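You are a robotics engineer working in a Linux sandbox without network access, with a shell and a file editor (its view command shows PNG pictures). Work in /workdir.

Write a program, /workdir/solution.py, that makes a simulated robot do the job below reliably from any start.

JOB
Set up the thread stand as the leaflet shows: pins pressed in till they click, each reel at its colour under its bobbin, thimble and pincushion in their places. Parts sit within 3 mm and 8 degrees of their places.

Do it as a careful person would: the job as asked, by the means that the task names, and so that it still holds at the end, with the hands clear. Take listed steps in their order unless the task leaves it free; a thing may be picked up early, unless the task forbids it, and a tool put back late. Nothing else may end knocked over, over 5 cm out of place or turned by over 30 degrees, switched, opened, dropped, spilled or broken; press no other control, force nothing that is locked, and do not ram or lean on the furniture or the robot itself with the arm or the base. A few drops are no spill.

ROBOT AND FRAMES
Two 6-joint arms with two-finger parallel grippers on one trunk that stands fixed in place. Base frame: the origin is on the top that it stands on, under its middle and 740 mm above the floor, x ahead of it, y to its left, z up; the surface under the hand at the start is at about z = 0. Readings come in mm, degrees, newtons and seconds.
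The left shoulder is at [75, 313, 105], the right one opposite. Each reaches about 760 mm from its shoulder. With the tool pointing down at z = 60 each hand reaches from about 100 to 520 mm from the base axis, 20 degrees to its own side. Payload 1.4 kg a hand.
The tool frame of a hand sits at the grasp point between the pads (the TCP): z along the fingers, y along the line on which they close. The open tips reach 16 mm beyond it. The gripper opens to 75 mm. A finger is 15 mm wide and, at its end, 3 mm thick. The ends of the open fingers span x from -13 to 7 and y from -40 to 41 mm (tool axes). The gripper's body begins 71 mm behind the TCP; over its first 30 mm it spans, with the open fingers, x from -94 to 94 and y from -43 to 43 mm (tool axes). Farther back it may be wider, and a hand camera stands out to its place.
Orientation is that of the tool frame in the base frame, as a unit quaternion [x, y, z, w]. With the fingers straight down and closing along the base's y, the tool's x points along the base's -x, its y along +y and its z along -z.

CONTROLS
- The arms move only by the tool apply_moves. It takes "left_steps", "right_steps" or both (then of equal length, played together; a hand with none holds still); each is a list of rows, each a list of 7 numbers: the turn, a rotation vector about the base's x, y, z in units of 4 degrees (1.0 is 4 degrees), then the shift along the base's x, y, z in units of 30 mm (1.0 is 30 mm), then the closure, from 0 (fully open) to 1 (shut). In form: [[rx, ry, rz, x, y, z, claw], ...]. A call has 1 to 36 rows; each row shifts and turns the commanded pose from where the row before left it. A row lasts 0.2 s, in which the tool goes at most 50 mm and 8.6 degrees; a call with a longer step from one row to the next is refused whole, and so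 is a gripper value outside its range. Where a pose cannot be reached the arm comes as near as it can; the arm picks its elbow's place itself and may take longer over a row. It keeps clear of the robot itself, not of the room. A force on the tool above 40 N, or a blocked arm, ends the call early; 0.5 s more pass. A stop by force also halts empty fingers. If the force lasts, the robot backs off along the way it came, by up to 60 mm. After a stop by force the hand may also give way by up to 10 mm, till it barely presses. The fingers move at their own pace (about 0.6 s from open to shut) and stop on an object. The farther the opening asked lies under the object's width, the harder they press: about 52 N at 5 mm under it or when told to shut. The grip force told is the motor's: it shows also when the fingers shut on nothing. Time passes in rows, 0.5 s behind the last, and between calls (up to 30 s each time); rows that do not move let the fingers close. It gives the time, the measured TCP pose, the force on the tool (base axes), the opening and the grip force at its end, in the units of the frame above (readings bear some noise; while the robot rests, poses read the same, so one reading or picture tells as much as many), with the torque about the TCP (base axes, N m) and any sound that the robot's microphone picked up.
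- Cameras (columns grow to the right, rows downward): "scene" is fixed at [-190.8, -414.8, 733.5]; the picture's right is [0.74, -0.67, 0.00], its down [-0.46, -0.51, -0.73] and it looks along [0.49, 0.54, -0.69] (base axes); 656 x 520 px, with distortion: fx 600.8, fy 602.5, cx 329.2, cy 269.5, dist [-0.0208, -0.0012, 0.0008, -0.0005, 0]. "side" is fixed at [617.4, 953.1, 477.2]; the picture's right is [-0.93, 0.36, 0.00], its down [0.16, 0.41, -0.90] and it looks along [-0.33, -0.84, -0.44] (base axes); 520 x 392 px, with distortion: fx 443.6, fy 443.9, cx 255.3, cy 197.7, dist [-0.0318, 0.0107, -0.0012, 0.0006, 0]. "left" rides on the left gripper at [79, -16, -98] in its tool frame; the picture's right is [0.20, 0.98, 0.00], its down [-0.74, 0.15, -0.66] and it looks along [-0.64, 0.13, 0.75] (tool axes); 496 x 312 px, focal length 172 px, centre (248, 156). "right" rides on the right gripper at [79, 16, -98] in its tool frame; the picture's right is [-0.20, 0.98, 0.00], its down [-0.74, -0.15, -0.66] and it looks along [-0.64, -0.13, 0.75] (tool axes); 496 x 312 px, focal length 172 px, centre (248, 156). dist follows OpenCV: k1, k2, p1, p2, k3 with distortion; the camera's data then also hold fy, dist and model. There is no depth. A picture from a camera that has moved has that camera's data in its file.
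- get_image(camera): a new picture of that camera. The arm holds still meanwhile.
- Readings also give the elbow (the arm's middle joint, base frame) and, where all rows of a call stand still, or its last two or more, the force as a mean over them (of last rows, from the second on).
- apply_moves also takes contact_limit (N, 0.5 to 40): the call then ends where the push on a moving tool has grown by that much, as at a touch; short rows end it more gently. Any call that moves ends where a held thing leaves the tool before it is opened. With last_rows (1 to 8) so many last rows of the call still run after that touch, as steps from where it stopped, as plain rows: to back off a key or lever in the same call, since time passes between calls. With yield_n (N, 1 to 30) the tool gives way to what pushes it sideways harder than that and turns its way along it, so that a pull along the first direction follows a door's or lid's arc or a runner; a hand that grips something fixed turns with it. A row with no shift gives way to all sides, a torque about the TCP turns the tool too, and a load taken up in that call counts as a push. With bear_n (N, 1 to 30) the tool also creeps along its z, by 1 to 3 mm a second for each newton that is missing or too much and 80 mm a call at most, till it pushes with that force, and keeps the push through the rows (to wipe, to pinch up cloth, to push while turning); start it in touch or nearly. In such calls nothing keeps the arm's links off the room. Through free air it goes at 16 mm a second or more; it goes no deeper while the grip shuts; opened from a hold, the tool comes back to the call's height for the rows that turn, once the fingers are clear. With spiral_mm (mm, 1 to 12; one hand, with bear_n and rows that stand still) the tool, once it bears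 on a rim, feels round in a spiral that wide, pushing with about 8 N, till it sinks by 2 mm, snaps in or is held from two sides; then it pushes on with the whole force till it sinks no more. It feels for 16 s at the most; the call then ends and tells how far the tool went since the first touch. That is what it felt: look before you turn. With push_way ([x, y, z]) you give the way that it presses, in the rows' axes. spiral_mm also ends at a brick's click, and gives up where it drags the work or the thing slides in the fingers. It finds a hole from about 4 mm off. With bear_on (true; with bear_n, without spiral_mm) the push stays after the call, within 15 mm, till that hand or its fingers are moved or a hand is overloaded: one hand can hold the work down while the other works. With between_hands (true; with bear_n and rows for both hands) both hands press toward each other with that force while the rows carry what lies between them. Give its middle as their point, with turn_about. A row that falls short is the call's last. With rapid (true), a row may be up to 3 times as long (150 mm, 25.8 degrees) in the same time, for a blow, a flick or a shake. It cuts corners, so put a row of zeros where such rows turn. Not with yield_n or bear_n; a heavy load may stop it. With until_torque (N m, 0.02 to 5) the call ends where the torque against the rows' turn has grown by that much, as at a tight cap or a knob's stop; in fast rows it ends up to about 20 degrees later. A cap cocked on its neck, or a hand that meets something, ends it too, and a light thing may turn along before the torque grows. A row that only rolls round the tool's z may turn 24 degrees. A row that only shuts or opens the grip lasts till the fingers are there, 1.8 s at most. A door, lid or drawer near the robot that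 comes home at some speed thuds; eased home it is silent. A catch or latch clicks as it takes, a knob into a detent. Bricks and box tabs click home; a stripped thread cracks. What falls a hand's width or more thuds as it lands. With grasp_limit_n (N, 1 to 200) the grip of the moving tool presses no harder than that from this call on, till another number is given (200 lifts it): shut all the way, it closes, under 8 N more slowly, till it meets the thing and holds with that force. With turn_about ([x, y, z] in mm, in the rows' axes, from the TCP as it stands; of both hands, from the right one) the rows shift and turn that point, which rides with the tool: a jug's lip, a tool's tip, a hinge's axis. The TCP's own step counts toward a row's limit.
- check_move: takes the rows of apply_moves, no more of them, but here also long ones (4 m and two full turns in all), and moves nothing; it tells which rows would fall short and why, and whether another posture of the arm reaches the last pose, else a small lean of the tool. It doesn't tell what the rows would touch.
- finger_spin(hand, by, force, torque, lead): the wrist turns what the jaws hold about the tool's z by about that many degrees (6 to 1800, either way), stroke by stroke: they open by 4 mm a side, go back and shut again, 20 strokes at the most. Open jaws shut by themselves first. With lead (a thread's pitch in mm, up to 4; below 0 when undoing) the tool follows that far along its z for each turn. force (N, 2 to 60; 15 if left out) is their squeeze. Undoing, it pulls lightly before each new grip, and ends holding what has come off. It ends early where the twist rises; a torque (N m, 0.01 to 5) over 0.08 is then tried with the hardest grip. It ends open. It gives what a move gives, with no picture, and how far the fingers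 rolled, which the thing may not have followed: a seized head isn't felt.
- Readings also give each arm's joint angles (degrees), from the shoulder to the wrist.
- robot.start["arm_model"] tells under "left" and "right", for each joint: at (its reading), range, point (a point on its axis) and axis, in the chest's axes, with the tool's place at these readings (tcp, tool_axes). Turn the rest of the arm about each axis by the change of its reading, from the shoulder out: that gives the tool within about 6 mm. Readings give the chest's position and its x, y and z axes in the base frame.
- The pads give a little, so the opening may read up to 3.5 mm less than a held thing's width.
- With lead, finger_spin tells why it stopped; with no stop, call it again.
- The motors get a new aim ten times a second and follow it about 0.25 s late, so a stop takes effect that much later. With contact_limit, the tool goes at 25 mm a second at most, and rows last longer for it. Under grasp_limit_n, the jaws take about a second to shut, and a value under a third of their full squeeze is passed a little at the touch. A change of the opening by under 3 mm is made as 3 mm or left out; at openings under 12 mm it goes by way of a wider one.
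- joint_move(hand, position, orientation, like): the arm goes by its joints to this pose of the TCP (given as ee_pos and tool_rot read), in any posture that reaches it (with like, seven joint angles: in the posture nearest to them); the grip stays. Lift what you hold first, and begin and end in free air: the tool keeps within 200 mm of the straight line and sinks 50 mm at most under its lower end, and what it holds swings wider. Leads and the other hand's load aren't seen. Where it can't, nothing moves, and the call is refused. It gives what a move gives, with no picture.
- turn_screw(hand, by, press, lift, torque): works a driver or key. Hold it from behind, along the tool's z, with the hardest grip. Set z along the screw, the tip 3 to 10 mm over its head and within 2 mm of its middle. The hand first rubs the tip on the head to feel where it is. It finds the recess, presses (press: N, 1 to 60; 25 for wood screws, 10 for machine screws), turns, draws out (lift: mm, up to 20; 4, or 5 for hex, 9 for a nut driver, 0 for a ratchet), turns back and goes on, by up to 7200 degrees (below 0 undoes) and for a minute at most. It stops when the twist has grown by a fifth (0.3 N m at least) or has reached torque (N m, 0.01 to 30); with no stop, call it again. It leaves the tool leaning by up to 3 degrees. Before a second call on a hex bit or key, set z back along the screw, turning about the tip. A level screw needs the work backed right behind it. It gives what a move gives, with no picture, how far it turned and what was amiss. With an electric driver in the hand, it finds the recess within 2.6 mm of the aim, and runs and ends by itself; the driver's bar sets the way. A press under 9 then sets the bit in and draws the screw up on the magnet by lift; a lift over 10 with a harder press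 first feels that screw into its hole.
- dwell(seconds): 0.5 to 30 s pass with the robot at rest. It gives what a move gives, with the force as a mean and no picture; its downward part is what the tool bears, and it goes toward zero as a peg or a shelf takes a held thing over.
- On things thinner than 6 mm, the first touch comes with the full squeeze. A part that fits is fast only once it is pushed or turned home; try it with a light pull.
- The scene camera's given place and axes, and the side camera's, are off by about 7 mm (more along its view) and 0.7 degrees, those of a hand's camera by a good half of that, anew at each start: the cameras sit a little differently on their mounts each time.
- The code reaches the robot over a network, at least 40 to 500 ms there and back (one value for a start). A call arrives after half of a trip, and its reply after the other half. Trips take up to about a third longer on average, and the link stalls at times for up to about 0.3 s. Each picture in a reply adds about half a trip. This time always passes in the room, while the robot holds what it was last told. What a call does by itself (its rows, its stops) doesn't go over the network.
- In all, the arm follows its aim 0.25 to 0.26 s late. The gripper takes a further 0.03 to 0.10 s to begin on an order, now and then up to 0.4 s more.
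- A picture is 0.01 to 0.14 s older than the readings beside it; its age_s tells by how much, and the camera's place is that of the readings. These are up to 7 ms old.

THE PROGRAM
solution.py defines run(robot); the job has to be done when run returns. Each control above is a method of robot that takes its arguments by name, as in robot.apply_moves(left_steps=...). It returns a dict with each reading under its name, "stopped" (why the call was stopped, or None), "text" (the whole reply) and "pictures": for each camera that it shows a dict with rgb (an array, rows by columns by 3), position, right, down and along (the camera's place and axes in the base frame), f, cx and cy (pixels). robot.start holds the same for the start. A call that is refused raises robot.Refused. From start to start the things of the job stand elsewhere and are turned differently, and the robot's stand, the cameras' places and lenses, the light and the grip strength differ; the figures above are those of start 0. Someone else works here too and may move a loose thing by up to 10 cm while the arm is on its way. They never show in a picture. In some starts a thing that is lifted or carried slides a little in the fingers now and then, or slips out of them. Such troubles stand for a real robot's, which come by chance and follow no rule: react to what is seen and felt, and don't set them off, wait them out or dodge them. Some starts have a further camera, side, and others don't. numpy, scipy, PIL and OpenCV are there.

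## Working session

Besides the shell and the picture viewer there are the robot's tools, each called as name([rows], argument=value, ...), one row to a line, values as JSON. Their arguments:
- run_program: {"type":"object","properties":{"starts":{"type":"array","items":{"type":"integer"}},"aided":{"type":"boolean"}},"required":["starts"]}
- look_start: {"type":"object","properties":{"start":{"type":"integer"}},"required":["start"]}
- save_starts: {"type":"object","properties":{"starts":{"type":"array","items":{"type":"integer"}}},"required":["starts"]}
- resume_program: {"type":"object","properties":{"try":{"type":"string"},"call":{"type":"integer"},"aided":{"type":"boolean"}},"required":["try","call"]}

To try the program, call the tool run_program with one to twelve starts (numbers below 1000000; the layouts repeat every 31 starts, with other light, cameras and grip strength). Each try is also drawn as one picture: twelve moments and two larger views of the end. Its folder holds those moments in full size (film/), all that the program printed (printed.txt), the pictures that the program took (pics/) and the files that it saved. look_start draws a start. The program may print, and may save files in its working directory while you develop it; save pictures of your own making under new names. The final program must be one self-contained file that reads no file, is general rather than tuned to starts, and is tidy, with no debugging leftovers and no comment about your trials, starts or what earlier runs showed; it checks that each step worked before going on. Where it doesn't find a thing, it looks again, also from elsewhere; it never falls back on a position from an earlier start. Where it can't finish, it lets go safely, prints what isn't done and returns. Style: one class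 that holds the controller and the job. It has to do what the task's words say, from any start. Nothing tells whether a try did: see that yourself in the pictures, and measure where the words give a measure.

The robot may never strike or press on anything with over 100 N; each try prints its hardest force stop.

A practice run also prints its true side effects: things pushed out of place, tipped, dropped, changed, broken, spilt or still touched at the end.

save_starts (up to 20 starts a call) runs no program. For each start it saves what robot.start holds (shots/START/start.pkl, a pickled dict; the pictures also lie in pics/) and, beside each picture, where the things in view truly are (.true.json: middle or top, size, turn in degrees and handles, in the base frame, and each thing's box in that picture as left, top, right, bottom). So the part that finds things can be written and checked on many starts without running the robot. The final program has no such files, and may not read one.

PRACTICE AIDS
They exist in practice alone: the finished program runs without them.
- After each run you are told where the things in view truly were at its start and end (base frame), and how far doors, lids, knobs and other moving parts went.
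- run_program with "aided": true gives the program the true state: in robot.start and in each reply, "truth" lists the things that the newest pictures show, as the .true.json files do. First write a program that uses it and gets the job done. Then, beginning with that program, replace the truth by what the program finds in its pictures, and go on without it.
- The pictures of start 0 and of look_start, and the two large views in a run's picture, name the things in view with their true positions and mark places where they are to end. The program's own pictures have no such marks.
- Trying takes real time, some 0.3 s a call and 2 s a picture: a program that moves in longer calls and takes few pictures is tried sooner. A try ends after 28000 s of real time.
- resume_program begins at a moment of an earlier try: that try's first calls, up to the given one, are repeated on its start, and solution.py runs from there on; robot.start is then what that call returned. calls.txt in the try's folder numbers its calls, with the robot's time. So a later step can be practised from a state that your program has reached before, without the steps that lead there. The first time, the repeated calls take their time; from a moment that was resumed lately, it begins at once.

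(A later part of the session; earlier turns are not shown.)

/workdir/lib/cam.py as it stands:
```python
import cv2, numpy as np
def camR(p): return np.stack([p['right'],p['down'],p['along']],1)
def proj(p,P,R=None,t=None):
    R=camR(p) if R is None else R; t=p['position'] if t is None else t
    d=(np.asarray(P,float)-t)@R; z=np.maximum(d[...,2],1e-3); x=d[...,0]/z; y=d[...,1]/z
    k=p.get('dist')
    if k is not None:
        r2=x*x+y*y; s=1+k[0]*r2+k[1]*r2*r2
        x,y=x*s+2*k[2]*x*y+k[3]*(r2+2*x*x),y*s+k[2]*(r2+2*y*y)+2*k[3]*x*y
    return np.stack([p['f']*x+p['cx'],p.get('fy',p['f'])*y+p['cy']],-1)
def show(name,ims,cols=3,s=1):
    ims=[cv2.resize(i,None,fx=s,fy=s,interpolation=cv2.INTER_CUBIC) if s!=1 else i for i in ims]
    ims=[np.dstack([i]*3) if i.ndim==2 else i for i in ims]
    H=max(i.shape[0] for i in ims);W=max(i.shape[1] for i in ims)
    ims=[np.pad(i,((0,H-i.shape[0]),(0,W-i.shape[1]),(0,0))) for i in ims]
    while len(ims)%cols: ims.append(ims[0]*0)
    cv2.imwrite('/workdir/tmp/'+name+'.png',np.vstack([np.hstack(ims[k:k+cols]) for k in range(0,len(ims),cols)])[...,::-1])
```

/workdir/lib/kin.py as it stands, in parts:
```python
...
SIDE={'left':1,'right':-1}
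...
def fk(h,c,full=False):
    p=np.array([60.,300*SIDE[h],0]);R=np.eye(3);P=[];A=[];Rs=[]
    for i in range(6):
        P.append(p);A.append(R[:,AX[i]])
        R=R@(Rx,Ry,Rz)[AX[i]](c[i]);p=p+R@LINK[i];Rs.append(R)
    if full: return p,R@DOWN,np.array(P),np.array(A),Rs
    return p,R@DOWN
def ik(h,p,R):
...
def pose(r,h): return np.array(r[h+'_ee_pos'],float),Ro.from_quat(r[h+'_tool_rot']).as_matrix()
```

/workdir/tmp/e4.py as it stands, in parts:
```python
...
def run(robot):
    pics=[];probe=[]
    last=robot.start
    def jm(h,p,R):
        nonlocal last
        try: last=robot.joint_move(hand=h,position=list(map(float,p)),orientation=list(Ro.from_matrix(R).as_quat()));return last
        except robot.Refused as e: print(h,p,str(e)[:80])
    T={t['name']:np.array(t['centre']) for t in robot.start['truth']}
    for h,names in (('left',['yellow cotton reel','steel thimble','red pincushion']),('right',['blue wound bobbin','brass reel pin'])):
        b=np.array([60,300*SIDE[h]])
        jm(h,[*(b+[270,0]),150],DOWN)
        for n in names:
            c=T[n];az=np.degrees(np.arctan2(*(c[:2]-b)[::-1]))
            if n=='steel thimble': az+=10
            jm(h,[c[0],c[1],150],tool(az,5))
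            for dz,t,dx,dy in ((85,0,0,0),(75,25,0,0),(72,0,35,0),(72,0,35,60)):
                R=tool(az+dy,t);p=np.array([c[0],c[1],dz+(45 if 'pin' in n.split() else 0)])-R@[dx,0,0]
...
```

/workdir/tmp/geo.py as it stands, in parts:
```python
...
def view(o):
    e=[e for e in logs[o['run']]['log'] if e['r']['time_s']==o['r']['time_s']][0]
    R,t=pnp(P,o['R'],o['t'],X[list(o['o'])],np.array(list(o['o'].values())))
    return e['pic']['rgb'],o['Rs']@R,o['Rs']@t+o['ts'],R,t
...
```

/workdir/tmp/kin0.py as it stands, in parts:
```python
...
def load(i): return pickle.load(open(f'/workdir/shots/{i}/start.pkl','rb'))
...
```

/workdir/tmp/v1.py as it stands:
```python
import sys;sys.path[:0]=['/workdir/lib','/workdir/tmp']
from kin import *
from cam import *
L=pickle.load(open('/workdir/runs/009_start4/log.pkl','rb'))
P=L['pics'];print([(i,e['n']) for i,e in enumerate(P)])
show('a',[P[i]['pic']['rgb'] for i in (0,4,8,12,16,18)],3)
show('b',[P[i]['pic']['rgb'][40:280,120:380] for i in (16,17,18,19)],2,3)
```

View /workdir/tmp/a.png

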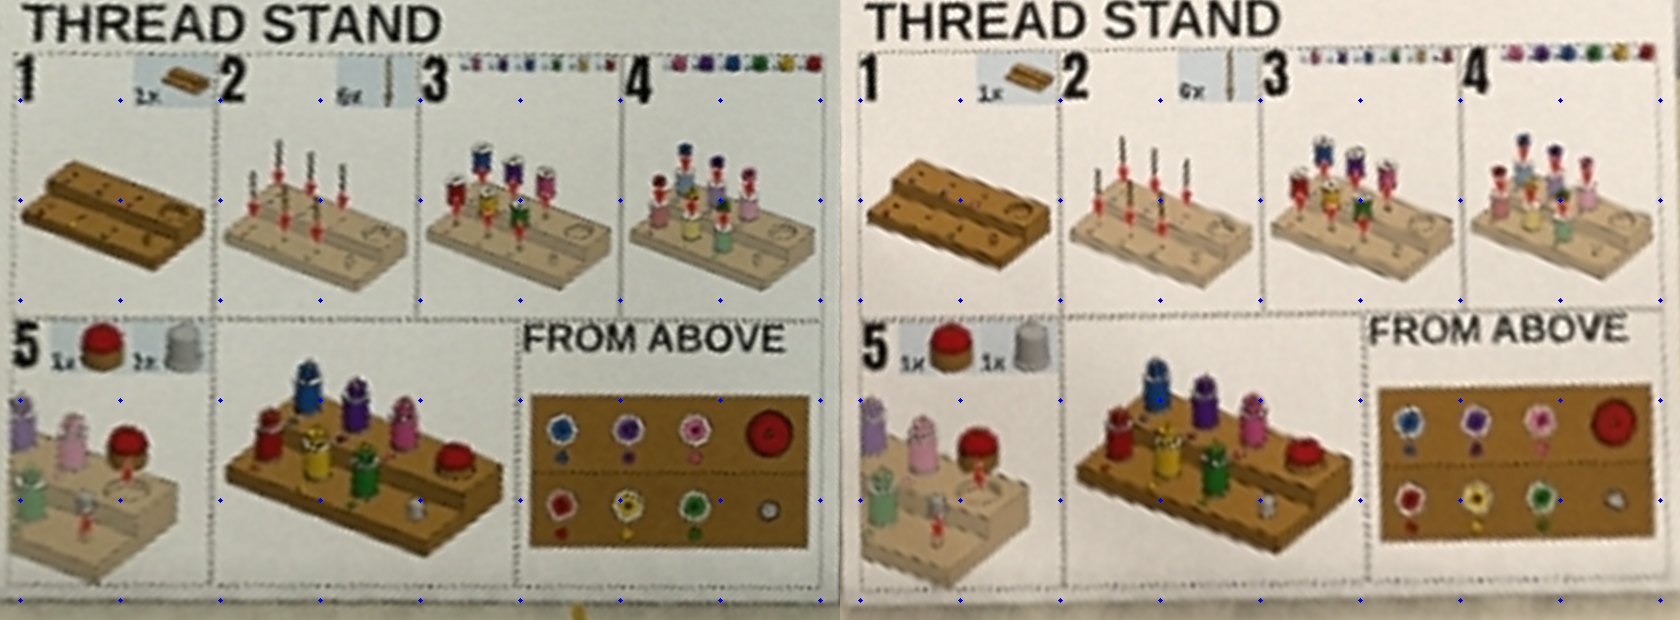

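View /workdir/tmp/b.png

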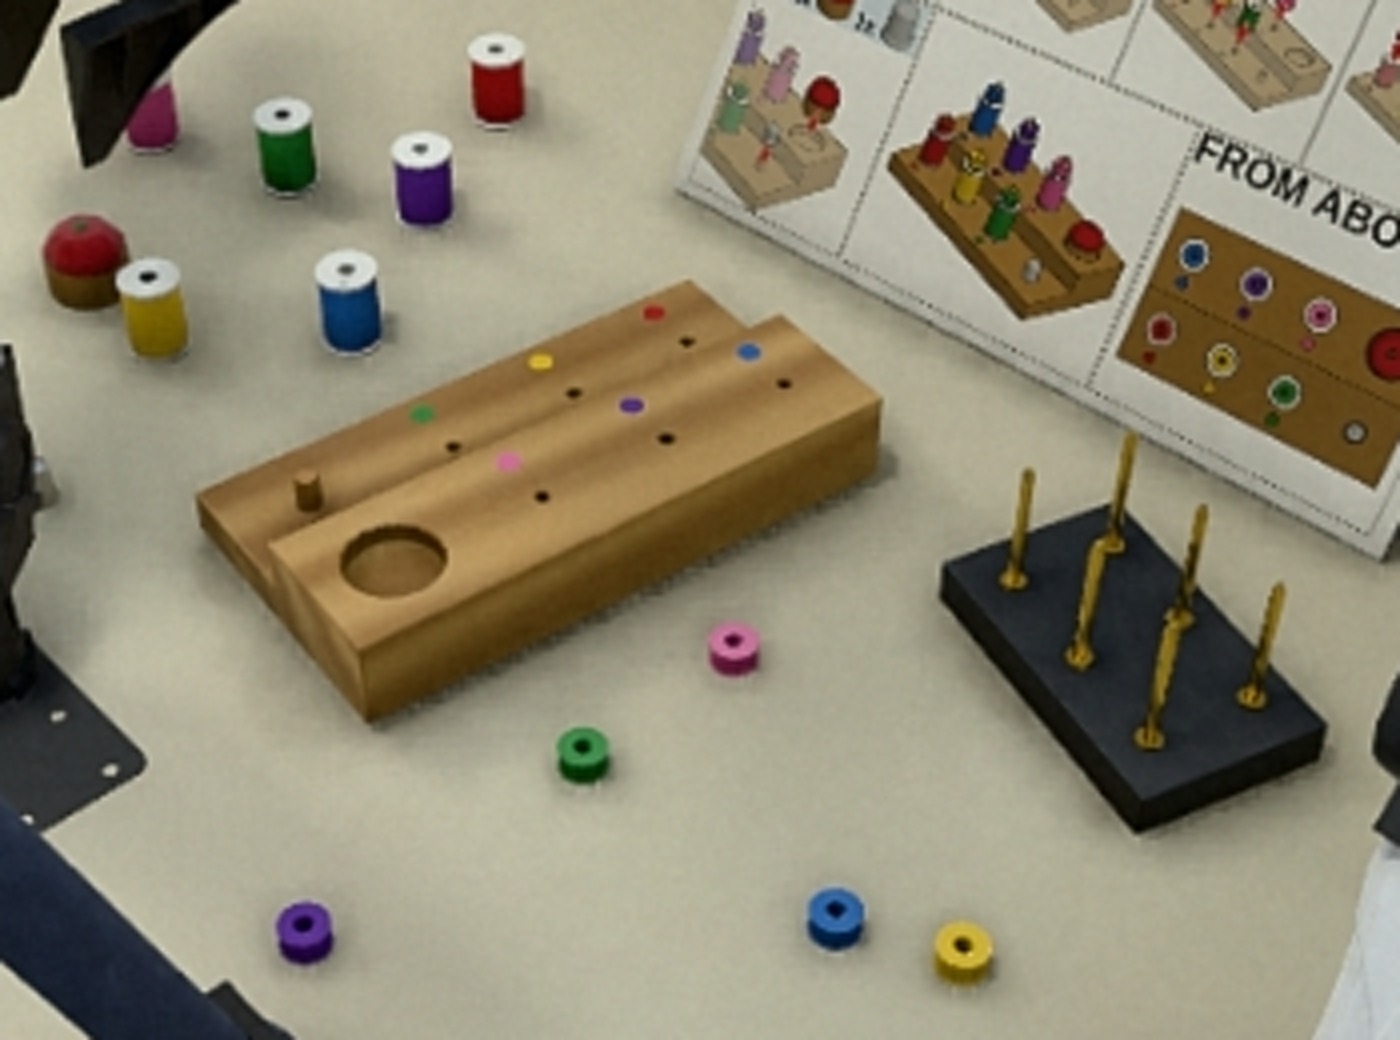

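```bash
cd /workdir; sed -i 's/(0,4,8,12,16,18)/(0,4,8,11,13,15)/; s/(16,17,18,19)/(0,4,11,15)/' tmp/v1.py; python tmp/v1.py >/dev/null
```

```text
(no output)
```

View /workdir/tmp/a.png

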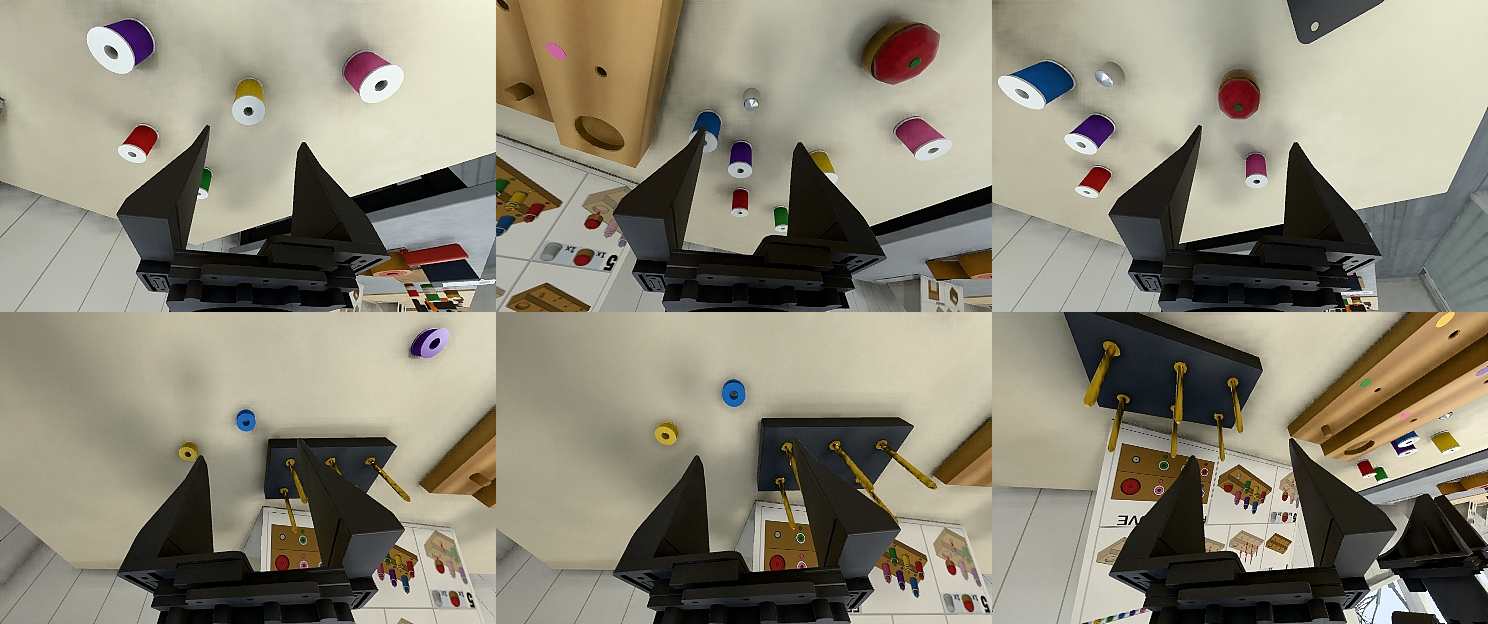

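View /workdir/tmp/b.png

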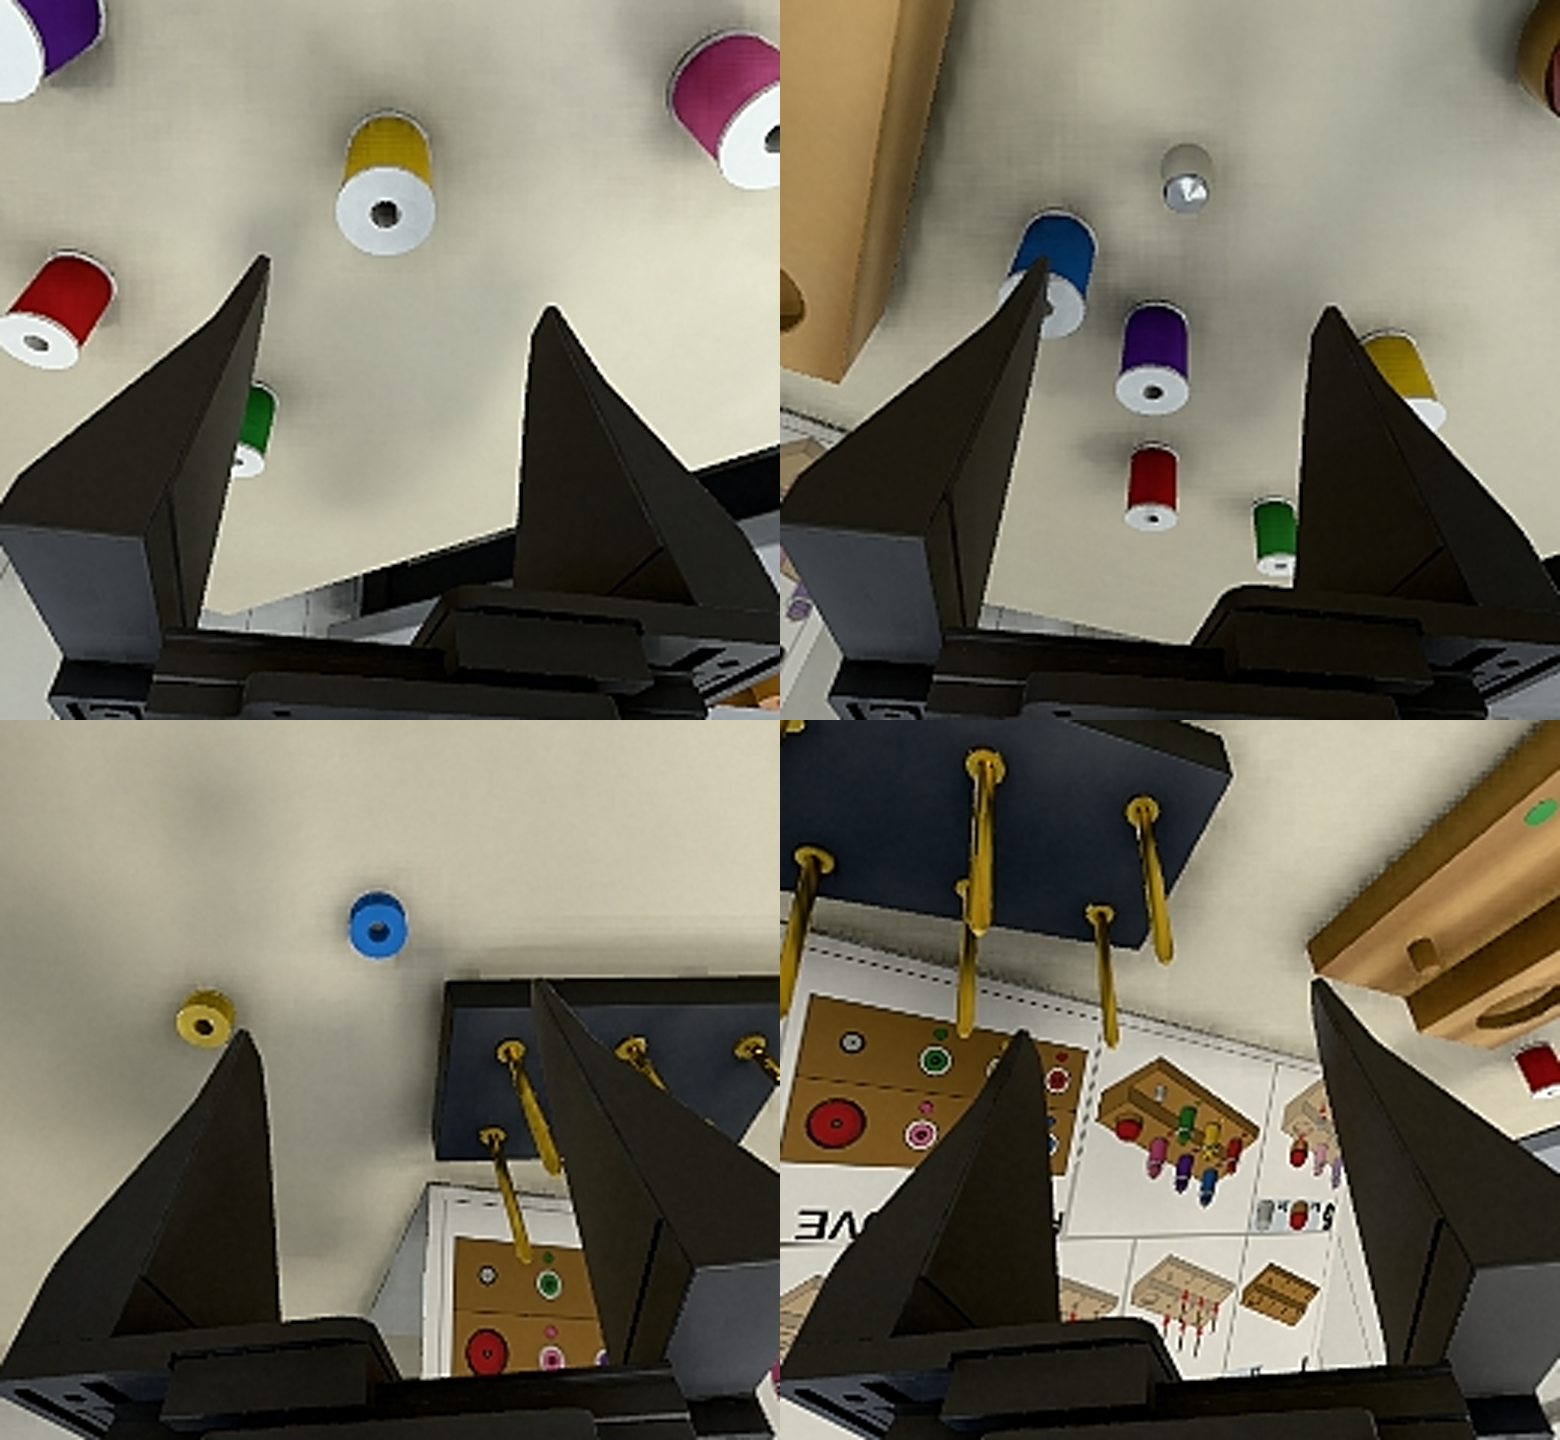

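```bash
cd /workdir; cat tmp/e2.py | head -50; cat tmp/sc.py | head -40; python - <<'E'
import sys;sys.path[:0]=['/workdir/lib','/workdir/tmp']
from kin import *
np.set_printoptions(precision=2,suppress=True,linewidth=160)
L=pickle.load(open('/workdir/runs/005_start6/log.pkl','rb'))
print(L.keys());k=[k for k in L if k not in('pics','start')][0];e=L[k][3];print(len(L[k]),{a:(b if a!='r' else {x:y for x,y in b.items() if x not in('truth',)}) for a,b in e.items()})
E
```

```text
def run(robot):
    log=[];pics=[]
    h='left'
    cp,cR=pose(robot.start,h)
    def go(p,R,g=0,still=0,tag=''):
        nonlocal cp,cR
        w=rv(R@cR.T);d=p-cp
        n=int(max(1,np.ceil(np.linalg.norm(d)/25),np.ceil(np.linalg.norm(w)/D/6)))
        r=robot.apply_moves(**{h+'_steps':[list(w/D/4/n)+list(d/30/n)+[g]]*n+[[0]*6+[g]]*still})
        cp,cR=p.copy(),R.copy()
        if r['stopped'] or 'reach' in r['text']: print(tag,'short')
        log.append(dict(tag=tag,cmd=ik(h,p,R),q=canon(h,r[h+'_joint angles']),qp=ik(h,*pose(r,h)),f=r[h+'_ft_force'],t=r['time_s']))
        return r
    go(np.array([cp[0],cp[1],130]),cR)
    r=robot.joint_move(hand=h,position=[330,330,120],orientation=[0,1,0,0]);cp,cR=np.array([330.,330,120]),DOWN
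    go(cp,cR,tag='jm');go(cp,cR,tag='jm');go(cp,cR,still=10,tag='jm')
    c0=ik(h,cp,cR)
    for j in range(6):
        for a in [.2,.4,.6,.8,1.,1.5,2,1.8,1.6,1.4,1.2,1,.8,.5,0,3,3,0,0]:
            c=c0.copy();c[j]+=a*D
            go(*fk(h,c),tag=f'j{j}')
    for h in ('left','right'):
        if h=='right': cp,cR=pose(robot.start,h)
        s=SIDE[h]
        go(np.array([300,s*400.,135]),tool(s*20))
        go(np.array([150,s*520.,135]),tool(s*70))
        for g in (0,.2,.4,.6,.8,.93,1,0):
            r=go(cp,cR,g,3)
            pics.append(dict(h=h,gap=r[h+'_finger_gap'],g=g,pic=robot.get_image(camera=h)['pictures'][h]))
    pickle.dump(dict(log=log,pics=pics),open('log.pkl','wb'))
import sys;sys.path[:0]=['/workdir/lib','/workdir/tmp']
from kin import *
import re
from scipy.optimize import least_squares
np.set_printoptions(precision=1,suppress=True,linewidth=160)
L=pickle.load(open('/workdir/runs/009_start4/log.pkl','rb'))['probe']
def box(x,y,z,s=6):
    g=np.meshgrid(*[np.linspace(a,b,int(np.ceil((b-a)/s))+1) for a,b in(x,y,z)],indexing='ij')
    m=np.zeros(g[0].shape,bool);m[[0,-1]]=1;m[:,[0,-1]]=1;m[:,:,[0,-1]]=1
    return np.stack([a[m] for a in g],-1)
def parts(gap):
    F=[]
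    for z in np.arange(16,-61,-6.):
        xr=np.interp(-z,[-16,28,45],[-13,-58,-95]);t=np.interp(-z,[-16,10,50],[3,7.5,24.5])
        for s in(-1,1): F.append(box((xr,7),(gap/2,gap/2+t),(z,z),8)*[1,s,1])
    a=np.linspace(0,6.28,20)
    cyl=np.concatenate([np.c_[-44+30*np.cos(a),30*np.sin(a),0*a+z] for z in range(-200,-80,10)])
    return dict(f=np.concatenate(F),body=box((-90,0),(-48,48),(-88,-62),10),cyl=cyl,cam=box((66,94),(-34,2),(-114,-86),9))
Dt=[];kinds={}
for i,e in enumerate(L):
    m=re.search(r'row (\d)[\d, ]* \(row \d: (.*?); short by ([\d.]+) mm',e['text'])
    k=(m[1],m[2]) if m else None;kinds[k]=kinds.get(k,0)+1
    if m and m[1]=='5' and 'body' in m[2]:
        u=(e['A']-e['B']);u/=np.linalg.norm(u);p=e['B']+u*float(m[3])
        Dt.append((i%2,p,e['R'],parts(75*(1-e['g'])),e['g']))
print(kinds)
def cyl(Q,c,r,h):
    a=np.hypot(*(Q[:,:2]-c).T)-r;b=Q[:,2]-h
    return np.hypot(np.maximum(a,0),np.maximum(b,0))+np.minimum(np.maximum(a,b),0)
def cap(Q,a,b,r):
    d=b-a;t=np.clip((Q-a)@d/(d@d),0,1);return np.linalg.norm(Q-a-t[:,None]*d,axis=1)-r
for use in (['f','body','cyl','cam'],['f','body','cyl']):
  for mast in(1,0):
    S=[d for d in Dt if d[0]==mast];Q=[np.concatenate([d[3][k] for k in use])@d[2].T+d[1] for d in S]
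    if mast:
        def f(x): return np.array([min(cyl(q,[x[0],0],x[1],x[2]).min(),cap(q,np.array([x[3],0,60]),np.array([x[4],0,400]),x[5]).min()) for q in Q])
        x0=[0,60,60,0,-100,40]
    else:
        J=[fk('left',ik('left',d[1],d[2]),True)[2] for d in S]
        def f(x): return np.array([min(cyl(q,[60,300],x[0],x[1]).min(),cap(q,j[1],j[2],x[2]).min(),cap(q,j[1],j[1]+.1,x[3]).min()) for q,j in zip(Q,J)])
dict_keys(['log', 'pics'])
138 {'tag': 'jm', 'cmd': array([ 0.1 ,  0.16,  0.1 , -0.26, -0.  , -0.1 ]), 'q': array([ 0.09,  0.17,  0.09, -0.26,  0.  , -0.09]), 'qp': array([ 0.09,  0.17,  0.09, -0.26,  0.  , -0.09]), 'f': [0.8, 0.4, 0.8], 't': 6.3}
```

```bash
cd /workdir; python - <<'E'
import sys;sys.path[:0]=['/workdir/lib','/workdir/tmp']
from kin import *
np.set_printoptions(precision=2,suppress=True,linewidth=160)
L=pickle.load(open('/workdir/runs/005_start6/log.pkl','rb'))['log']
c0=L[1]['cmd']
print('jm',(L[1]['cmd']-L[1]['qp'])/D)
for j in range(6):
    E=[e for e in L if e['tag']==f'j{j}']
    if j==0: print('c',np.array([(e['cmd']-c0)[j]/D for e in E]))
    print(j,np.array([(e['cmd']-e['qp'])[j]/D for e in E]))
for run in ('004_start4','004_start6','004_start16'):
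    L=pickle.load(open(f'/workdir/runs/{run}/log.pkl','rb'))['log']
    for h in SIDE:
        E=[e for e in L if e['h']==h]
        if not E: continue
        c=E[0]['cmd']
        A=np.array([ik(h,*e['cmd'])-ik(h,*pose(e['r'],h)) for e in E])/D
        A=A[np.abs(A).max(1)<3]
        print(run,h,len(A),np.percentile(A,10,axis=0),np.percentile(A,90,axis=0))
E
nproc; cat runs/005_start6/calls.txt | head -5
```

```text
jm [ 0.35 -0.58  0.59 -0.14  0.1  -0.46]
c [ 0.2  0.4  0.6  0.8  1.   1.5  2.   1.8  1.6  1.4  1.2  1.   0.8  0.5 -0.   3.   3.  -0.  -0. ]
0 [ 0.43  0.4   0.34  0.38  0.33  0.37  0.3   0.13  0.01 -0.03 -0.22 -0.33 -0.29 -0.29 -0.26  0.25  0.25 -0.37 -0.37]
1 [-0.32 -0.09  0.13  0.34  0.59  0.53  0.51  0.21  0.05 -0.23 -0.34 -0.53 -0.79 -0.63 -0.88  0.47  0.48 -0.93 -0.91]
2 [ 0.13  0.39  0.48  0.27  0.23  0.56  0.44  0.18 -0.05 -0.23 -0.53 -0.69 -0.36 -0.56 -0.45  0.22  0.2  -0.61 -0.56]
3 [ 0.24  0.41  0.24  0.53  0.73  0.28  0.54  0.34  0.18 -0.06 -0.28 -0.33 -0.22 -0.49 -0.34 -0.03 -0.16 -0.43 -0.43]
4 [ 0.12  0.32  0.44  0.28  0.49  0.29  0.34  0.24  0.05 -0.03 -0.23 -0.42 -0.51 -0.11 -0.73  0.54  0.31 -0.27 -0.27]
5 [ 0.18  0.02  0.26  0.44  0.54  0.17  0.36  0.19 -0.01 -0.16 -0.13 -0.39 -0.61 -0.64 -0.67  0.48  0.36 -0.58 -0.6 ]
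004_start4 left 45 [-0.86 -0.76 -1.64 -0.33 -0.69 -0.47] [0.08 0.91 0.62 1.07 0.53 0.86]
004_start6 left 41 [-0.57 -0.88 -2.18  0.77 -0.48 -0.42] [ 0.33  0.93 -0.41  1.97  0.45  0.83]
004_start6 right 24 [-0.27 -0.55 -2.42  1.22 -0.66 -0.91] [ 0.51  0.52 -1.14  2.66  0.32  0.41]
004_start16 left 44 [-0.32 -1.91 -0.28 -1.13 -0.46 -0.48] [0.27 0.49 2.2  0.41 0.71 0.43]
004_start16 right 45 [-0.28 -0.53 -1.32 -0.84 -0.69 -0.83] [0.52 1.28 0.41 0.62 0.59 0.55]
2
1 0.8 s apply_moves
2 1.9 s joint_move
3 2.7 s apply_moves
4 3.5 s apply_moves
5 6.3 s apply_moves
```

```bash
mkdir -p /workdir/src; cd /workdir; df -h . | tail -1
cat > src/0_head.py <<'E'
"""Sets up the thread stand: pins, reels, bobbins, pincushion and thimble.

One Kalman filter holds the errors of the arms and cameras and the places of all things. Every
picture corrects it, and every move is planned from it. Lengths are in mm, angles in radians.
"""
import itertools
from types import SimpleNamespace as Record

import cv2
import numpy as np
from scipy.spatial.transform import Rotation

DEG = np.pi / 180
UP = np.array([0.0, 0.0, 1.0])

# The arms. Joint angles are counted so that the same chain serves both of them.
SIDES = {"left": 1, "right": -1}
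LINKS = np.array([[20, 0, 105], [0, 0, 264], [245, 0, 60], [0, 0, -74], [0, 0, 0], [-44, 0, -166.25]])
AXES = (2, 1, 1, 1, 0, 2)
MASSES = np.array([1.2, 1.0, 0.4, 0.4, 0.7])
LIMITS = np.radians([[-148, -88, -88, -178, -88, -118], [148, 118, 85, -2, 88, 118]])
PLAY = np.radians([0.32, 0.62, 0.46, 0.38, 0.38, 0.45])
DOWN = np.diag([-1.0, 1.0, -1.0])
FULL_GAP = 75.0

# An arm's share of the filter: joint offsets, sag, backlash, camera mount, and what these leave over.
OFFSET, SAG, LASH, MOUNT, WOBBLE = slice(0, 6), slice(6, 10), 10, slice(11, 17), slice(17, 23)
ARM_MEAN = np.r_[np.zeros(6), np.radians([0.15, 0.1, 0.8, 1.5, -0.15]), np.zeros(12)]
ARM_SPREAD = np.r_[np.radians([2.2] * 6 + [0.25, 0.3, 0.8, 1.5, 0.08]), 3.5, 2.5, 3.7,
                   np.radians([0.4] * 3 + [0.08, 0.1, 0.1, 0.15, 0.15, 0.15])]

# Colour classes after white balance: range of hue and least saturation.
TABLE_COLOUR = np.array([200.0, 192.0, 168.0])
HUES = {"red": (-10, 12, 0.35), "yellow": (40.5, 62, 0.42), "green": (90, 165, 0.25), "blue": (195, 232, 0.33),
        "purple": (245, 295, 0.22), "pink": (-55, -9, 0.2), "wood": (20, 41, 0.38), "brass": (34, 62, 0.45)}
COLOURS = ("red", "yellow", "green", "blue", "purple", "pink")

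# Round things: convex parts from bottom to top, each a colour class and its (radius, height) rings.
SHAPES = {
    "reel": [("own", [(14, 2), (14, 40)]), ("white", [(15, 40.5), (15, 42)]), (None, [(4.2, 42)])],
    "bobbin": [("own", [(10.4, 0), (10.4, 12)]), ("own", [(10.4, 12)]), (None, [(3.7, 12)])],
    "pincushion": [("wood", [(20.5, 0), (20.5, 16)]), ("red", [(20.5, 17), (20, 23), (15, 31), (4, 36.5)]),
                   (None, [(3.5, 37)])],
    "thimble": [("dull", [(9.4, 0), (8.2, 18)]), ("steel", [(8.2, 18), (6, 21), (0.5, 22)])],
    "pin": [("brass", [(5.5, 12), (5.5, 14)]), ("brass", [(2.6, 14), (2.6, 75), (1.2, 79)])],
    "dot": [("own", [(5.4, 0)])],
    "hole": [("shade", [(3.2, 0)])],
}
SIZES = {"reel": (15, 42), "bobbin": (10.5, 12), "pincushion": (21, 37), "thimble": (9.5, 22),
         "pin": (3, 79), "dot": (5.4, 0), "hole": (3.2, 0)}

# Places in the frames of the stand and of the pins' holder.
HOLES = np.array([[x, y, z] for y, z in ((-33, 24), (41, 48)) for x in (-105, -40, 25)], float)
DOTS = HOLES + [0, -27, 0.5]
RECESS, PEG = np.array([97.0, 37.0, 38.0]), np.array([97.0, -37.0, 24.0])
SOCKETS = np.array([[x, y, 8] for y in (-25, 25) for x in (-50, 0, 50)], float)
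LEAFLET_LEAN = 28 * DEG


def turn(axis, angle):
    """Rotation matrices about one coordinate axis."""
    angle = np.asarray(angle, float)
    i, j = (axis + 1) % 3, (axis + 2) % 3
    matrix = np.zeros(angle.shape + (3, 3))
    matrix[..., axis, axis] = 1
    matrix[..., i, i] = matrix[..., j, j] = np.cos(angle)
    matrix[..., j, i], matrix[..., i, j] = np.sin(angle), -np.sin(angle)
    return matrix


def spin(vector):
    return Rotation.from_rotvec(vector).as_matrix()


def spin_of(matrix):
    return Rotation.from_matrix(matrix).as_rotvec()


def length(vectors):
    return np.linalg.norm(vectors, axis=-1)


def unit(vectors):
    return vectors / np.maximum(length(vectors), 1e-9)[..., None]


def across(axis):
    """Two unit vectors at right angles to an axis and to each other."""
    first = unit(np.cross(axis, np.eye(3)[np.argmin(np.abs(axis))]))
    return np.stack([first, np.cross(axis, first)])


def grid(*ranges):
    return np.stack(np.meshgrid(*ranges, indexing="ij"), -1).reshape(-1, len(ranges)).astype(float)


def span(low, high, step):
    return np.linspace(low, high, int(np.ceil(abs(high - low) / step)) + 1)


def attitude(yaw, tilt):
    """Tool axes with the camera looking toward yaw and the fingers leaning that way by tilt."""
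    return turn(2, yaw) @ turn(1, -np.asarray(tilt)) @ DOWN


def shoulder(hand):
    return np.array([60.0, 300.0 * SIDES[hand], 0.0])


def chain(hand, joints):
    """The places of the joints and of the TCP, the joints' axes, and the tool's axes."""
    places, axes, frame = [shoulder(hand) + np.zeros(joints.shape[:-1] + (3,))], [], np.eye(3)
    for j, axis in enumerate(AXES):
        frame = frame @ turn(axis, joints[..., j])
        axes.append(frame[..., axis])
        places.append(places[-1] + frame @ LINKS[j])
    return np.stack(places, -2), np.stack(axes, -2), frame @ DOWN


def forward(hand, joints):
    places, _, tool = chain(hand, joints)
    return places[..., 6, :], tool


def inverse(hand, place, tool):
    """The joint angles for poses of the TCP; NaN where the arm is too short."""
    frame = tool @ DOWN
    wrist = place - frame @ LINKS[5] - shoulder(hand)
    swing = np.arctan2(wrist[..., 1], wrist[..., 0])
    rest = turn(2, -swing) @ frame
    pitch = np.arctan2(rest[..., 0, 2], rest[..., 2, 2])
    out = length(wrist[..., :2]) - LINKS[3, 2] * np.sin(pitch) - LINKS[0, 0]
    up = wrist[..., 2] - LINKS[3, 2] * np.cos(pitch) - LINKS[0, 2]
    reach, upper, fore = np.hypot(out, up), length(LINKS[1]), length(LINKS[2])
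    with np.errstate(invalid="ignore"):
        lift = np.arctan2(out, up) - np.arccos((reach ** 2 + upper ** 2 - fore ** 2) / (2 * reach * upper))
        elbow = np.arccos((reach ** 2 - upper ** 2 - fore ** 2) / (2 * upper * fore))
    elbow = elbow - np.arctan2(LINKS[2, 0], LINKS[2, 2])
    return np.stack([swing, lift, elbow, pitch - lift - elbow, np.arcsin(np.clip(-rest[..., 1, 2], -1, 1)),
                     np.arctan2(rest[..., 1, 0], rest[..., 1, 1])], -1)


def gravity(hand, joints):
    """The torques, in N m, of the arm's own weight on its second to fifth joint."""
    places, axes, tool = chain(hand, joints)
    centres = np.stack([places[..., 1:3, :].mean(-2), places[..., 2:4, :].mean(-2), places[..., 3, :],
                        places[..., 4, :], places[..., 5, :] + tool @ [10, 0, 70]], -2)
    levers = np.stack([MASSES[j:] @ (centres[..., j:, :] - places[..., j + 1, None, :]) for j in range(4)], -2)
    return (np.cross(levers, -0.00981 * UP) * axes[..., 1:5, :]).sum(-1)


def camera_mount(hand):
    """The nominal place and axes of a hand's camera in its tool frame."""
    side = SIDES[hand]
    along, right = unit(np.array([-0.6428, 0.1328 * side, 0.7545])), np.array([0.2029 * side, 0.9792, 0])
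    down = unit(np.cross(along, right))
    return np.array([78.5, -16.2 * side, -97.7]), np.stack([np.cross(down, along), down, along], 1)


def finger(gap, side):
    """Points on the faces of one finger, in the tool frame."""
    points = []
    for z in span(16, -62, 6):
        rear = np.interp(-z, [-16, 28, 45], [-13, -58, -95])
        inner, outer = 0.06 * max(-z, 0), np.interp(-z, [-16, 10, 50], [3, 7.5, 24.5])
        points += [grid(span(rear, 7, 7), [inner, outer], [z]), grid([rear, 7], span(inner, outer, 6)[1:-1], [z])]
    return (np.concatenate(points) + [0, gap / 2, 0]) * [1, side, 1]


def prism(x, y, top, radius=0.0, half=(0.0, 0.0), yaw=0.0, bottom=0.0, slope=0.0):
    """An upright solid on a rounded rectangle. Its top may slope along its own x."""
    return [x, y, yaw, half[0], half[1], radius, bottom, top, slope]


def prism_distance(points, solid, flat=False):
    """The signed distance of points from prisms, or with flat from their footprints."""
    x, y, yaw, half_x, half_y, radius, bottom, top, slope = np.transpose(solid)
    dx, dy = points[..., 0] - x, points[..., 1] - y
    along, aside = dx * np.cos(yaw) + dy * np.sin(yaw), dy * np.cos(yaw) - dx * np.sin(yaw)
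    a, b = np.abs(along) - half_x, np.abs(aside) - half_y
    level = np.hypot(np.maximum(a, 0), np.maximum(b, 0)) + np.minimum(np.maximum(a, b), 0) - radius
    if flat:
        return level
    over = np.maximum((points[..., 2] - top - slope * along) / np.hypot(1, slope), bottom - points[..., 2])
    return np.where((level > 0) & (over > 0) & (slope == 0), np.hypot(level, over), np.maximum(level, over))


def prism_corners(solid):
    x, y, yaw, half_x, half_y, radius, bottom, top, slope = solid
    angles = (np.arange(16) + 0.5) * np.pi / 8
    rim = np.c_[np.cos(angles), np.sin(angles)]
    rim = rim * radius + np.sign(rim) * [half_x, half_y]
    corners = np.r_[np.c_[rim, np.full(16, bottom)], np.c_[rim, top + slope * rim[:, 0]]]
    return corners @ turn(2, yaw).T + [x, y, 0]


def project(view, points):
    """The pixels of points; NaN for those far outside the field of view."""
    local = (points - view.place) @ view.axes
    with np.errstate(invalid="ignore"):
        flat = local[..., :2] / np.where(local[..., 2:] > 0.25 * length(local)[..., None], local[..., 2:], np.nan)
    return (flat * distortion(view, flat) + skew(view, flat)) * view.focal + view.centre


def distortion(view, flat):
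    square = np.minimum((flat ** 2).sum(-1, keepdims=True), 1.0)
    return 1 + view.lens[0] * square + view.lens[1] * square ** 2


def skew(view, flat):
    pull = view.lens[[3, 2]]
    return 2 * flat * (flat @ pull)[..., None] + pull * (flat ** 2).sum(-1, keepdims=True)


def ray(view, pixels):
    """The directions in which pixels look, scaled to unit depth."""
    seen = flat = (np.asarray(pixels, float) - view.centre) / view.focal
    for _ in range(3):
        flat = (seen - skew(view, flat)) / distortion(view, flat)
    return np.concatenate([flat, np.ones(flat.shape[:-1] + (1,))], -1) @ view.axes.T


def at_height(view, pixels, height):
    """Where the rays of pixels meet a level plane."""
    way = ray(view, pixels)
    return view.place + way * ((height - view.place[2]) / np.minimum(way[..., 2], -1e-3))[..., None]


def sample(image, pixels):
    """Bilinear samples of an image on a two-dimensional array of pixels; zero outside."""
    return cv2.remap(image, np.nan_to_num(pixels, nan=-9).astype(np.float32), None, cv2.INTER_LINEAR)


def paint(mask, pixels, value=1, margin=0):
    """Fills the convex hull of pixels."""
    pixels = pixels[np.isfinite(pixels[:, 0])]
    if len(pixels) > 2:
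        hull = np.round(cv2.convexHull(pixels.astype(np.float32)) * 16).astype(np.int32)
        cv2.fillConvexPoly(mask, hull, value, shift=4)
        if margin:
            cv2.polylines(mask, [hull], True, value, 2 * margin, shift=4)
    return mask

E
cat > src/1_filter.py <<'E'

class ThreadStandJob:
    """The controller and the job."""

    def __init__(self, robot):
        self.robot = robot
        self.random = np.random.default_rng(0)
        self.state, self.spread = np.zeros(0), np.zeros((0, 0))
        self.cameras = {name: self.add_state(np.zeros(6), [5, 5, 6] + [0.55 * DEG] * 3)
                        for name in robot.start["pictures"] if name not in SIDES}
        self.gains = {}
        self.arms = {}
        for hand in SIDES:
            joints = self.read_joints(hand, robot.start)
            self.arms[hand] = Record(
                slot=self.add_state(ARM_MEAN, ARM_SPREAD), joints=joints, command=joints.copy(), bias=np.zeros(6),
                way=np.zeros(6), gap=FULL_GAP, opening=FULL_GAP, load=None, tips_seen=0, in_step=False)
        self.stand, self.holder, self.leaflet = (self.add_frame() for _ in range(3))
        self.dots = [self.add_thing("dot", c, self.stand, place) for c, place in zip(COLOURS, DOTS)]
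        self.holes = [self.add_thing("hole", c, self.stand, place) for c, place in zip(COLOURS, HOLES)]
        self.pins = [self.add_thing("pin", None, self.holder, place) for place in SOCKETS]
        self.reels = [self.add_thing("reel", c) for c in COLOURS]
        self.bobbins = [self.add_thing("bobbin", c) for c in COLOURS]
        self.cushion, self.thimble = self.add_thing("pincushion"), self.add_thing("thimble")
        self.parts = self.pins + self.reels + self.bobbins + [self.cushion, self.thimble]
        self.things = self.parts + self.dots + self.holes

    # ---------------------------------------------------------------- the filter

    def add_state(self, mean, spread):
        first = len(self.state)
        self.state = np.r_[self.state, mean]
        self.spread = np.pad(self.spread, (0, len(mean)))
        self.spread[first:, first:] = np.diag(np.square(spread))
        return slice(first, len(self.state))

    def add_frame(self):
        """A place and turn on the table."""
        return Record(slot=self.add_state(np.zeros(3), np.ones(3)), known=False)

    def set_frame(self, frame, pose, spread):
        self.state[frame.slot] = pose
        self.spread[frame.slot], self.spread[:, frame.slot] = 0, 0
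        self.spread[frame.slot, frame.slot] = np.diag(np.square(spread))
        frame.known = True

    def loosen(self, frame, shift, angle=0.0):
        self.spread[frame.slot, frame.slot] += np.diag(np.square([shift, shift, angle]))

    def add_thing(self, kind, colour=None, frame=None, foot=(0, 0, 0)):
        """A round thing: the middle of its foot and its axis, in a frame or in the hand that holds it."""
        own = self.add_frame() if kind not in ("dot", "hole") else None
        return Record(kind=kind, colour=colour, name=f"{colour} {kind}" if colour else kind, own=own,
                      frame=frame or own, foot=np.array(foot, float), axis=UP, hand=None, done=False,
                      radius=SIZES[kind][0], height=SIZES[kind][1], sightings=0, misses=0)

    def frame_pose(self, frame):
        x, y, yaw = self.state[frame.slot]
        return np.array([x, y, 0.0]), turn(2, yaw)

    def in_frame(self, frame, points):
        place, axes = self.frame_pose(frame)
        return place + points @ axes.T

    def pose_of(self, thing):
        place, axes = self.tool_pose(thing.hand) if thing.hand else self.frame_pose(thing.frame)
        return place + axes @ thing.foot, axes @ thing.axis

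    def middle_of(self, thing):
        foot, axis = self.pose_of(thing)
        return foot + axis * thing.height / 2

    def error_model(self, hand, joints):
        """How the errors of the joints follow from an arm's share of the filter."""
        model = np.zeros(joints.shape + ARM_MEAN.shape)
        model[..., OFFSET] = model[..., WOBBLE] = np.eye(6)
        model[..., 1:5, SAG] = gravity(hand, joints)[..., None] * np.eye(4)
        model[..., 0, LASH] = self.arms[hand].way[0]
        return model

    def joint_error(self, hand, joints):
        return self.error_model(hand, joints) @ self.state[self.arms[hand].slot]

    def true_joints(self, hand):
        joints = self.arms[hand].joints
        return joints + self.joint_error(hand, joints)

    def motor_joints(self, hand, joints):
        return joints - self.joint_error(hand, joints - self.joint_error(hand, joints))

    def tool_pose(self, hand):
        return forward(hand, self.true_joints(hand))

    @staticmethod
    def read_joints(hand, reply):
        """The motors' angles from the joint readings, refined by the finer reading of the TCP."""
        side, read = SIDES[hand], reply[f"{hand}_joint angles"]
        joints = np.radians([-side * read[0], read[1], read[3] - 90, read[4] - 90, side * (read[5] - 90),
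                             side * read[6]])
        places, axes, tool = chain(hand, joints)
        read_tool = Rotation.from_quat(reply[f"{hand}_tool_rot"]).as_matrix()
        slope = np.r_[np.cross(axes, places[6] - places[:6]).T / 0.1, axes.T / 0.001, np.eye(6) / 0.001]
        miss = np.r_[(reply[f"{hand}_ee_pos"] - places[6]) / 0.1, spin_of(read_tool @ tool.T) / 0.001, np.zeros(6)]
        return joints + np.linalg.lstsq(slope, miss, rcond=None)[0]

    def take_readings(self, reply):
        for hand, arm in self.arms.items():
            joints = self.read_joints(hand, reply)
            moved = joints - arm.joints
            arm.way = np.where(np.abs(moved) > 0.12 * DEG, np.sign(moved), arm.way)
            arm.joints, arm.gap = joints, reply[f"{hand}_finger_gap"]
            if length(moved) > 0.15 * DEG:
                keep = 0.93 * np.exp(-length(moved) / (25 * DEG))
                index = np.arange(len(self.state))[arm.slot][WOBBLE]
                self.state[index] *= keep
                self.spread[index] *= keep
                self.spread[:, index] *= keep
                self.spread[index, index] += (1 - keep ** 2) * ARM_SPREAD[WOBBLE] ** 2
        return reply

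    def aim(self, view):
        """Sets a view's pose from the filter, and the slope of its shift and turn over the state."""
        view.slope = np.zeros((6, len(self.state)))
        if view.name in self.cameras:
            slot = self.cameras[view.name]
            view.place, view.axes = view.told[0] + self.state[slot][:3], spin(self.state[slot][3:]) @ view.told[1]
            view.slope[:, slot] = np.eye(6)
            return
        slot = self.arms[view.name].slot
        model, error = self.error_model(view.name, view.joints), self.state[slot]
        places, axes, tool = chain(view.name, view.joints + model @ error)
        mount = camera_mount(view.name)
        view.tool = places[6], tool
        view.place = places[6] + tool @ (mount[0] + error[MOUNT][:3])
        view.axes = tool @ spin(error[MOUNT][3:]) @ mount[1]
        slope = np.r_[np.cross(axes, view.place - places[:6]).T, axes.T] @ model
        slope[:, MOUNT] = np.kron(np.eye(2), tool)
        view.slope[:, slot] = slope

    def predict(self, view, frame, point):
        """A point of a frame, or else of the view's tool, in the camera's axes, with its slope."""
        slope = view.slope.copy()
        if frame:
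            place, axes = self.frame_pose(frame)
            slope[:3, frame.slot] -= np.c_[np.eye(3)[:, :2], np.cross(UP, axes @ point)]
        else:
            place, axes = view.tool
            slope[:, self.arms[view.name].slot][:, np.r_[OFFSET, SAG, LASH, WOBBLE]] = 0
        sight = place + axes @ point - view.place
        return sight @ view.axes, view.axes.T @ (np.cross(sight, slope[3:].T).T - slope[:3])

    def correct(self, view, sightings):
        """Corrects the filter by sightings of points, leaving out those that the rest contradict."""
        prior, kept = self.state.copy(), list(sightings)
        for _ in range(3):
            self.aim(view)
            if not kept:
                return kept
            slopes, misses = [], []
            for sighting in kept:
                expected, slope = self.predict(view, sighting.frame, sighting.point)
                slopes.append(sighting.weight @ slope)
                misses.append(sighting.weight @ (sighting.seen - expected + slope @ (self.state - prior)))
            while kept:
                slope, miss = np.concatenate(slopes), np.concatenate(misses)
                trust = np.linalg.inv(slope @ self.spread @ slope.T + np.eye(len(miss)))
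                pull, count = (trust @ miss).reshape(-1, 3), np.arange(len(kept))
                blocks = trust.reshape(len(kept), 3, -1, 3)[count, :, count]
                surprise = (pull * np.linalg.solve(blocks, pull[..., None])[..., 0]).sum(1)
                worst = np.argmax(surprise)
                if surprise[worst] < 20:
                    break
                del kept[worst], slopes[worst], misses[worst]
            gain = self.spread @ slope.T @ trust
            self.state = prior + gain @ miss if kept else prior
        if kept:
            spread = self.spread - gain @ slope @ self.spread
            self.spread = (spread + spread.T) / 2
        self.aim(view)
        return kept

    @staticmethod
    def sighting(view, frame, point, seen, scatter, pixels, thing=None):
        """A point of a frame, seen at a place with the given covariance and an error in pixels."""
        sight = seen - view.place
        scatter = scatter + np.eye(3) * (pixels * (sight @ view.axes[:, 2]) / view.focal[0]) ** 2
        scatter = scatter + np.outer(sight, sight) * 0.02 ** 2
        weight = np.linalg.inv(np.linalg.cholesky(view.axes.T @ scatter @ view.axes))
        return Record(frame=frame, point=point, seen=sight @ view.axes, weight=weight, thing=thing)

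E
python - <<'E'
import sys,pickle;sys.path[:0]=['/workdir/lib','/workdir/tmp']
exec(open('/workdir/src/0_head.py').read()+open('/workdir/src/1_filter.py').read())
import kin
np.set_printoptions(precision=3,suppress=True,linewidth=160)
E=[];C=[]
for i in range(40):
    s=pickle.load(open(f'/workdir/shots/{i}/start.pkl','rb'))
    for h in SIDES:
        q=ThreadStandJob.read_joints(h,s);p,R=forward(h,q)
        E.append(np.r_[p-s[h+'_ee_pos'],(inverse(h,p,R)-q)/DEG]);C.append(np.r_[p,q/DEG])
print(np.abs(E).max(0));print(np.min(C,0),np.max(C,0))
print([j['range'] for j in s['arm_model']['right']['joints']] if 'joints' in s['arm_model']['right'] else s['arm_model']['right'])
def grav(h,c):
    p,R,Pj,A,Rs=kin.fk(h,c,True)
    com=[(Pj[1]+Pj[2])/2,(Pj[2]+Pj[3])/2,Pj[3],Pj[4],Pj[5]+Rs[5]@[-10,0,-70]]
    tau=np.zeros(6)
    for i,(cc,mm) in enumerate(zip(com,[1.2,1.0,.4,.4,.7])):
        for j in range(i+2): tau[j]+=np.cross((cc-Pj[j])/1000,[0,0,-9.81*mm])@A[j]
    return tau
q=q+.3;print(grav(h,q),gravity(h,q),gravity(h,np.stack([q,q]))[1],len(finger(40,1)))
E
```

```text
/dev/vda        252G  1.9G   80G   3% /
[0.085 0.055 0.055 0.    0.    0.    0.    0.    0.   ]
[ 188.704 -629.667  104.925  -62.143    5.903  -18.402  -18.019   -0.606  -39.674] [399.99  492.422 126.519  39.9    26.613  12.219  -6.727   0.607  61.723]
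{'at': [0.43, 26.32, 0.0, 73.69, 81.73, 89.46, 0.38], 'range': [[-148.0, 173.0], [-88.0, 118.0], [0.0, 0.0], [2.0, 175.0], [-88.0, 88.0], [2.0, 178.0], [-118.0, 118.0]], 'point': [[60.0, -300.0, -40.9], [80.0, -299.8, 0.0], [80.0, -299.8, 0.0], [197.1, -298.9, 236.7], [448.8, -297.0, 253.1], [486.0, -296.8, 178.0], [445.4, -296.7, 143.9]], 'axis': [[0.0, 0.0, 1.0], [-0.0076, 1.0, 0.0], [0.0, 0.0, 0.0], [-0.0076, 1.0, 0.0], [-0.0076, 1.0, 0.0], [-0.9995, -0.0076, 0.0305], [-0.0306, 0.0092, -0.9995]], 'slides': [False, False, False, False, False, False, False], 'tcp': [397.4, -295.6, 14.3], 'tool_axes': [[-0.9995, -0.0009, 0.0306], [-0.0006, 1.0, 0.0092], [-0.0306, 0.0092, -0.9995]]}
[ 0.     8.731  3.206 -1.052 -0.076  0.028] [ 8.731  3.206 -1.052 -0.076] [ 8.731  3.206 -1.052 -0.076] 340
```

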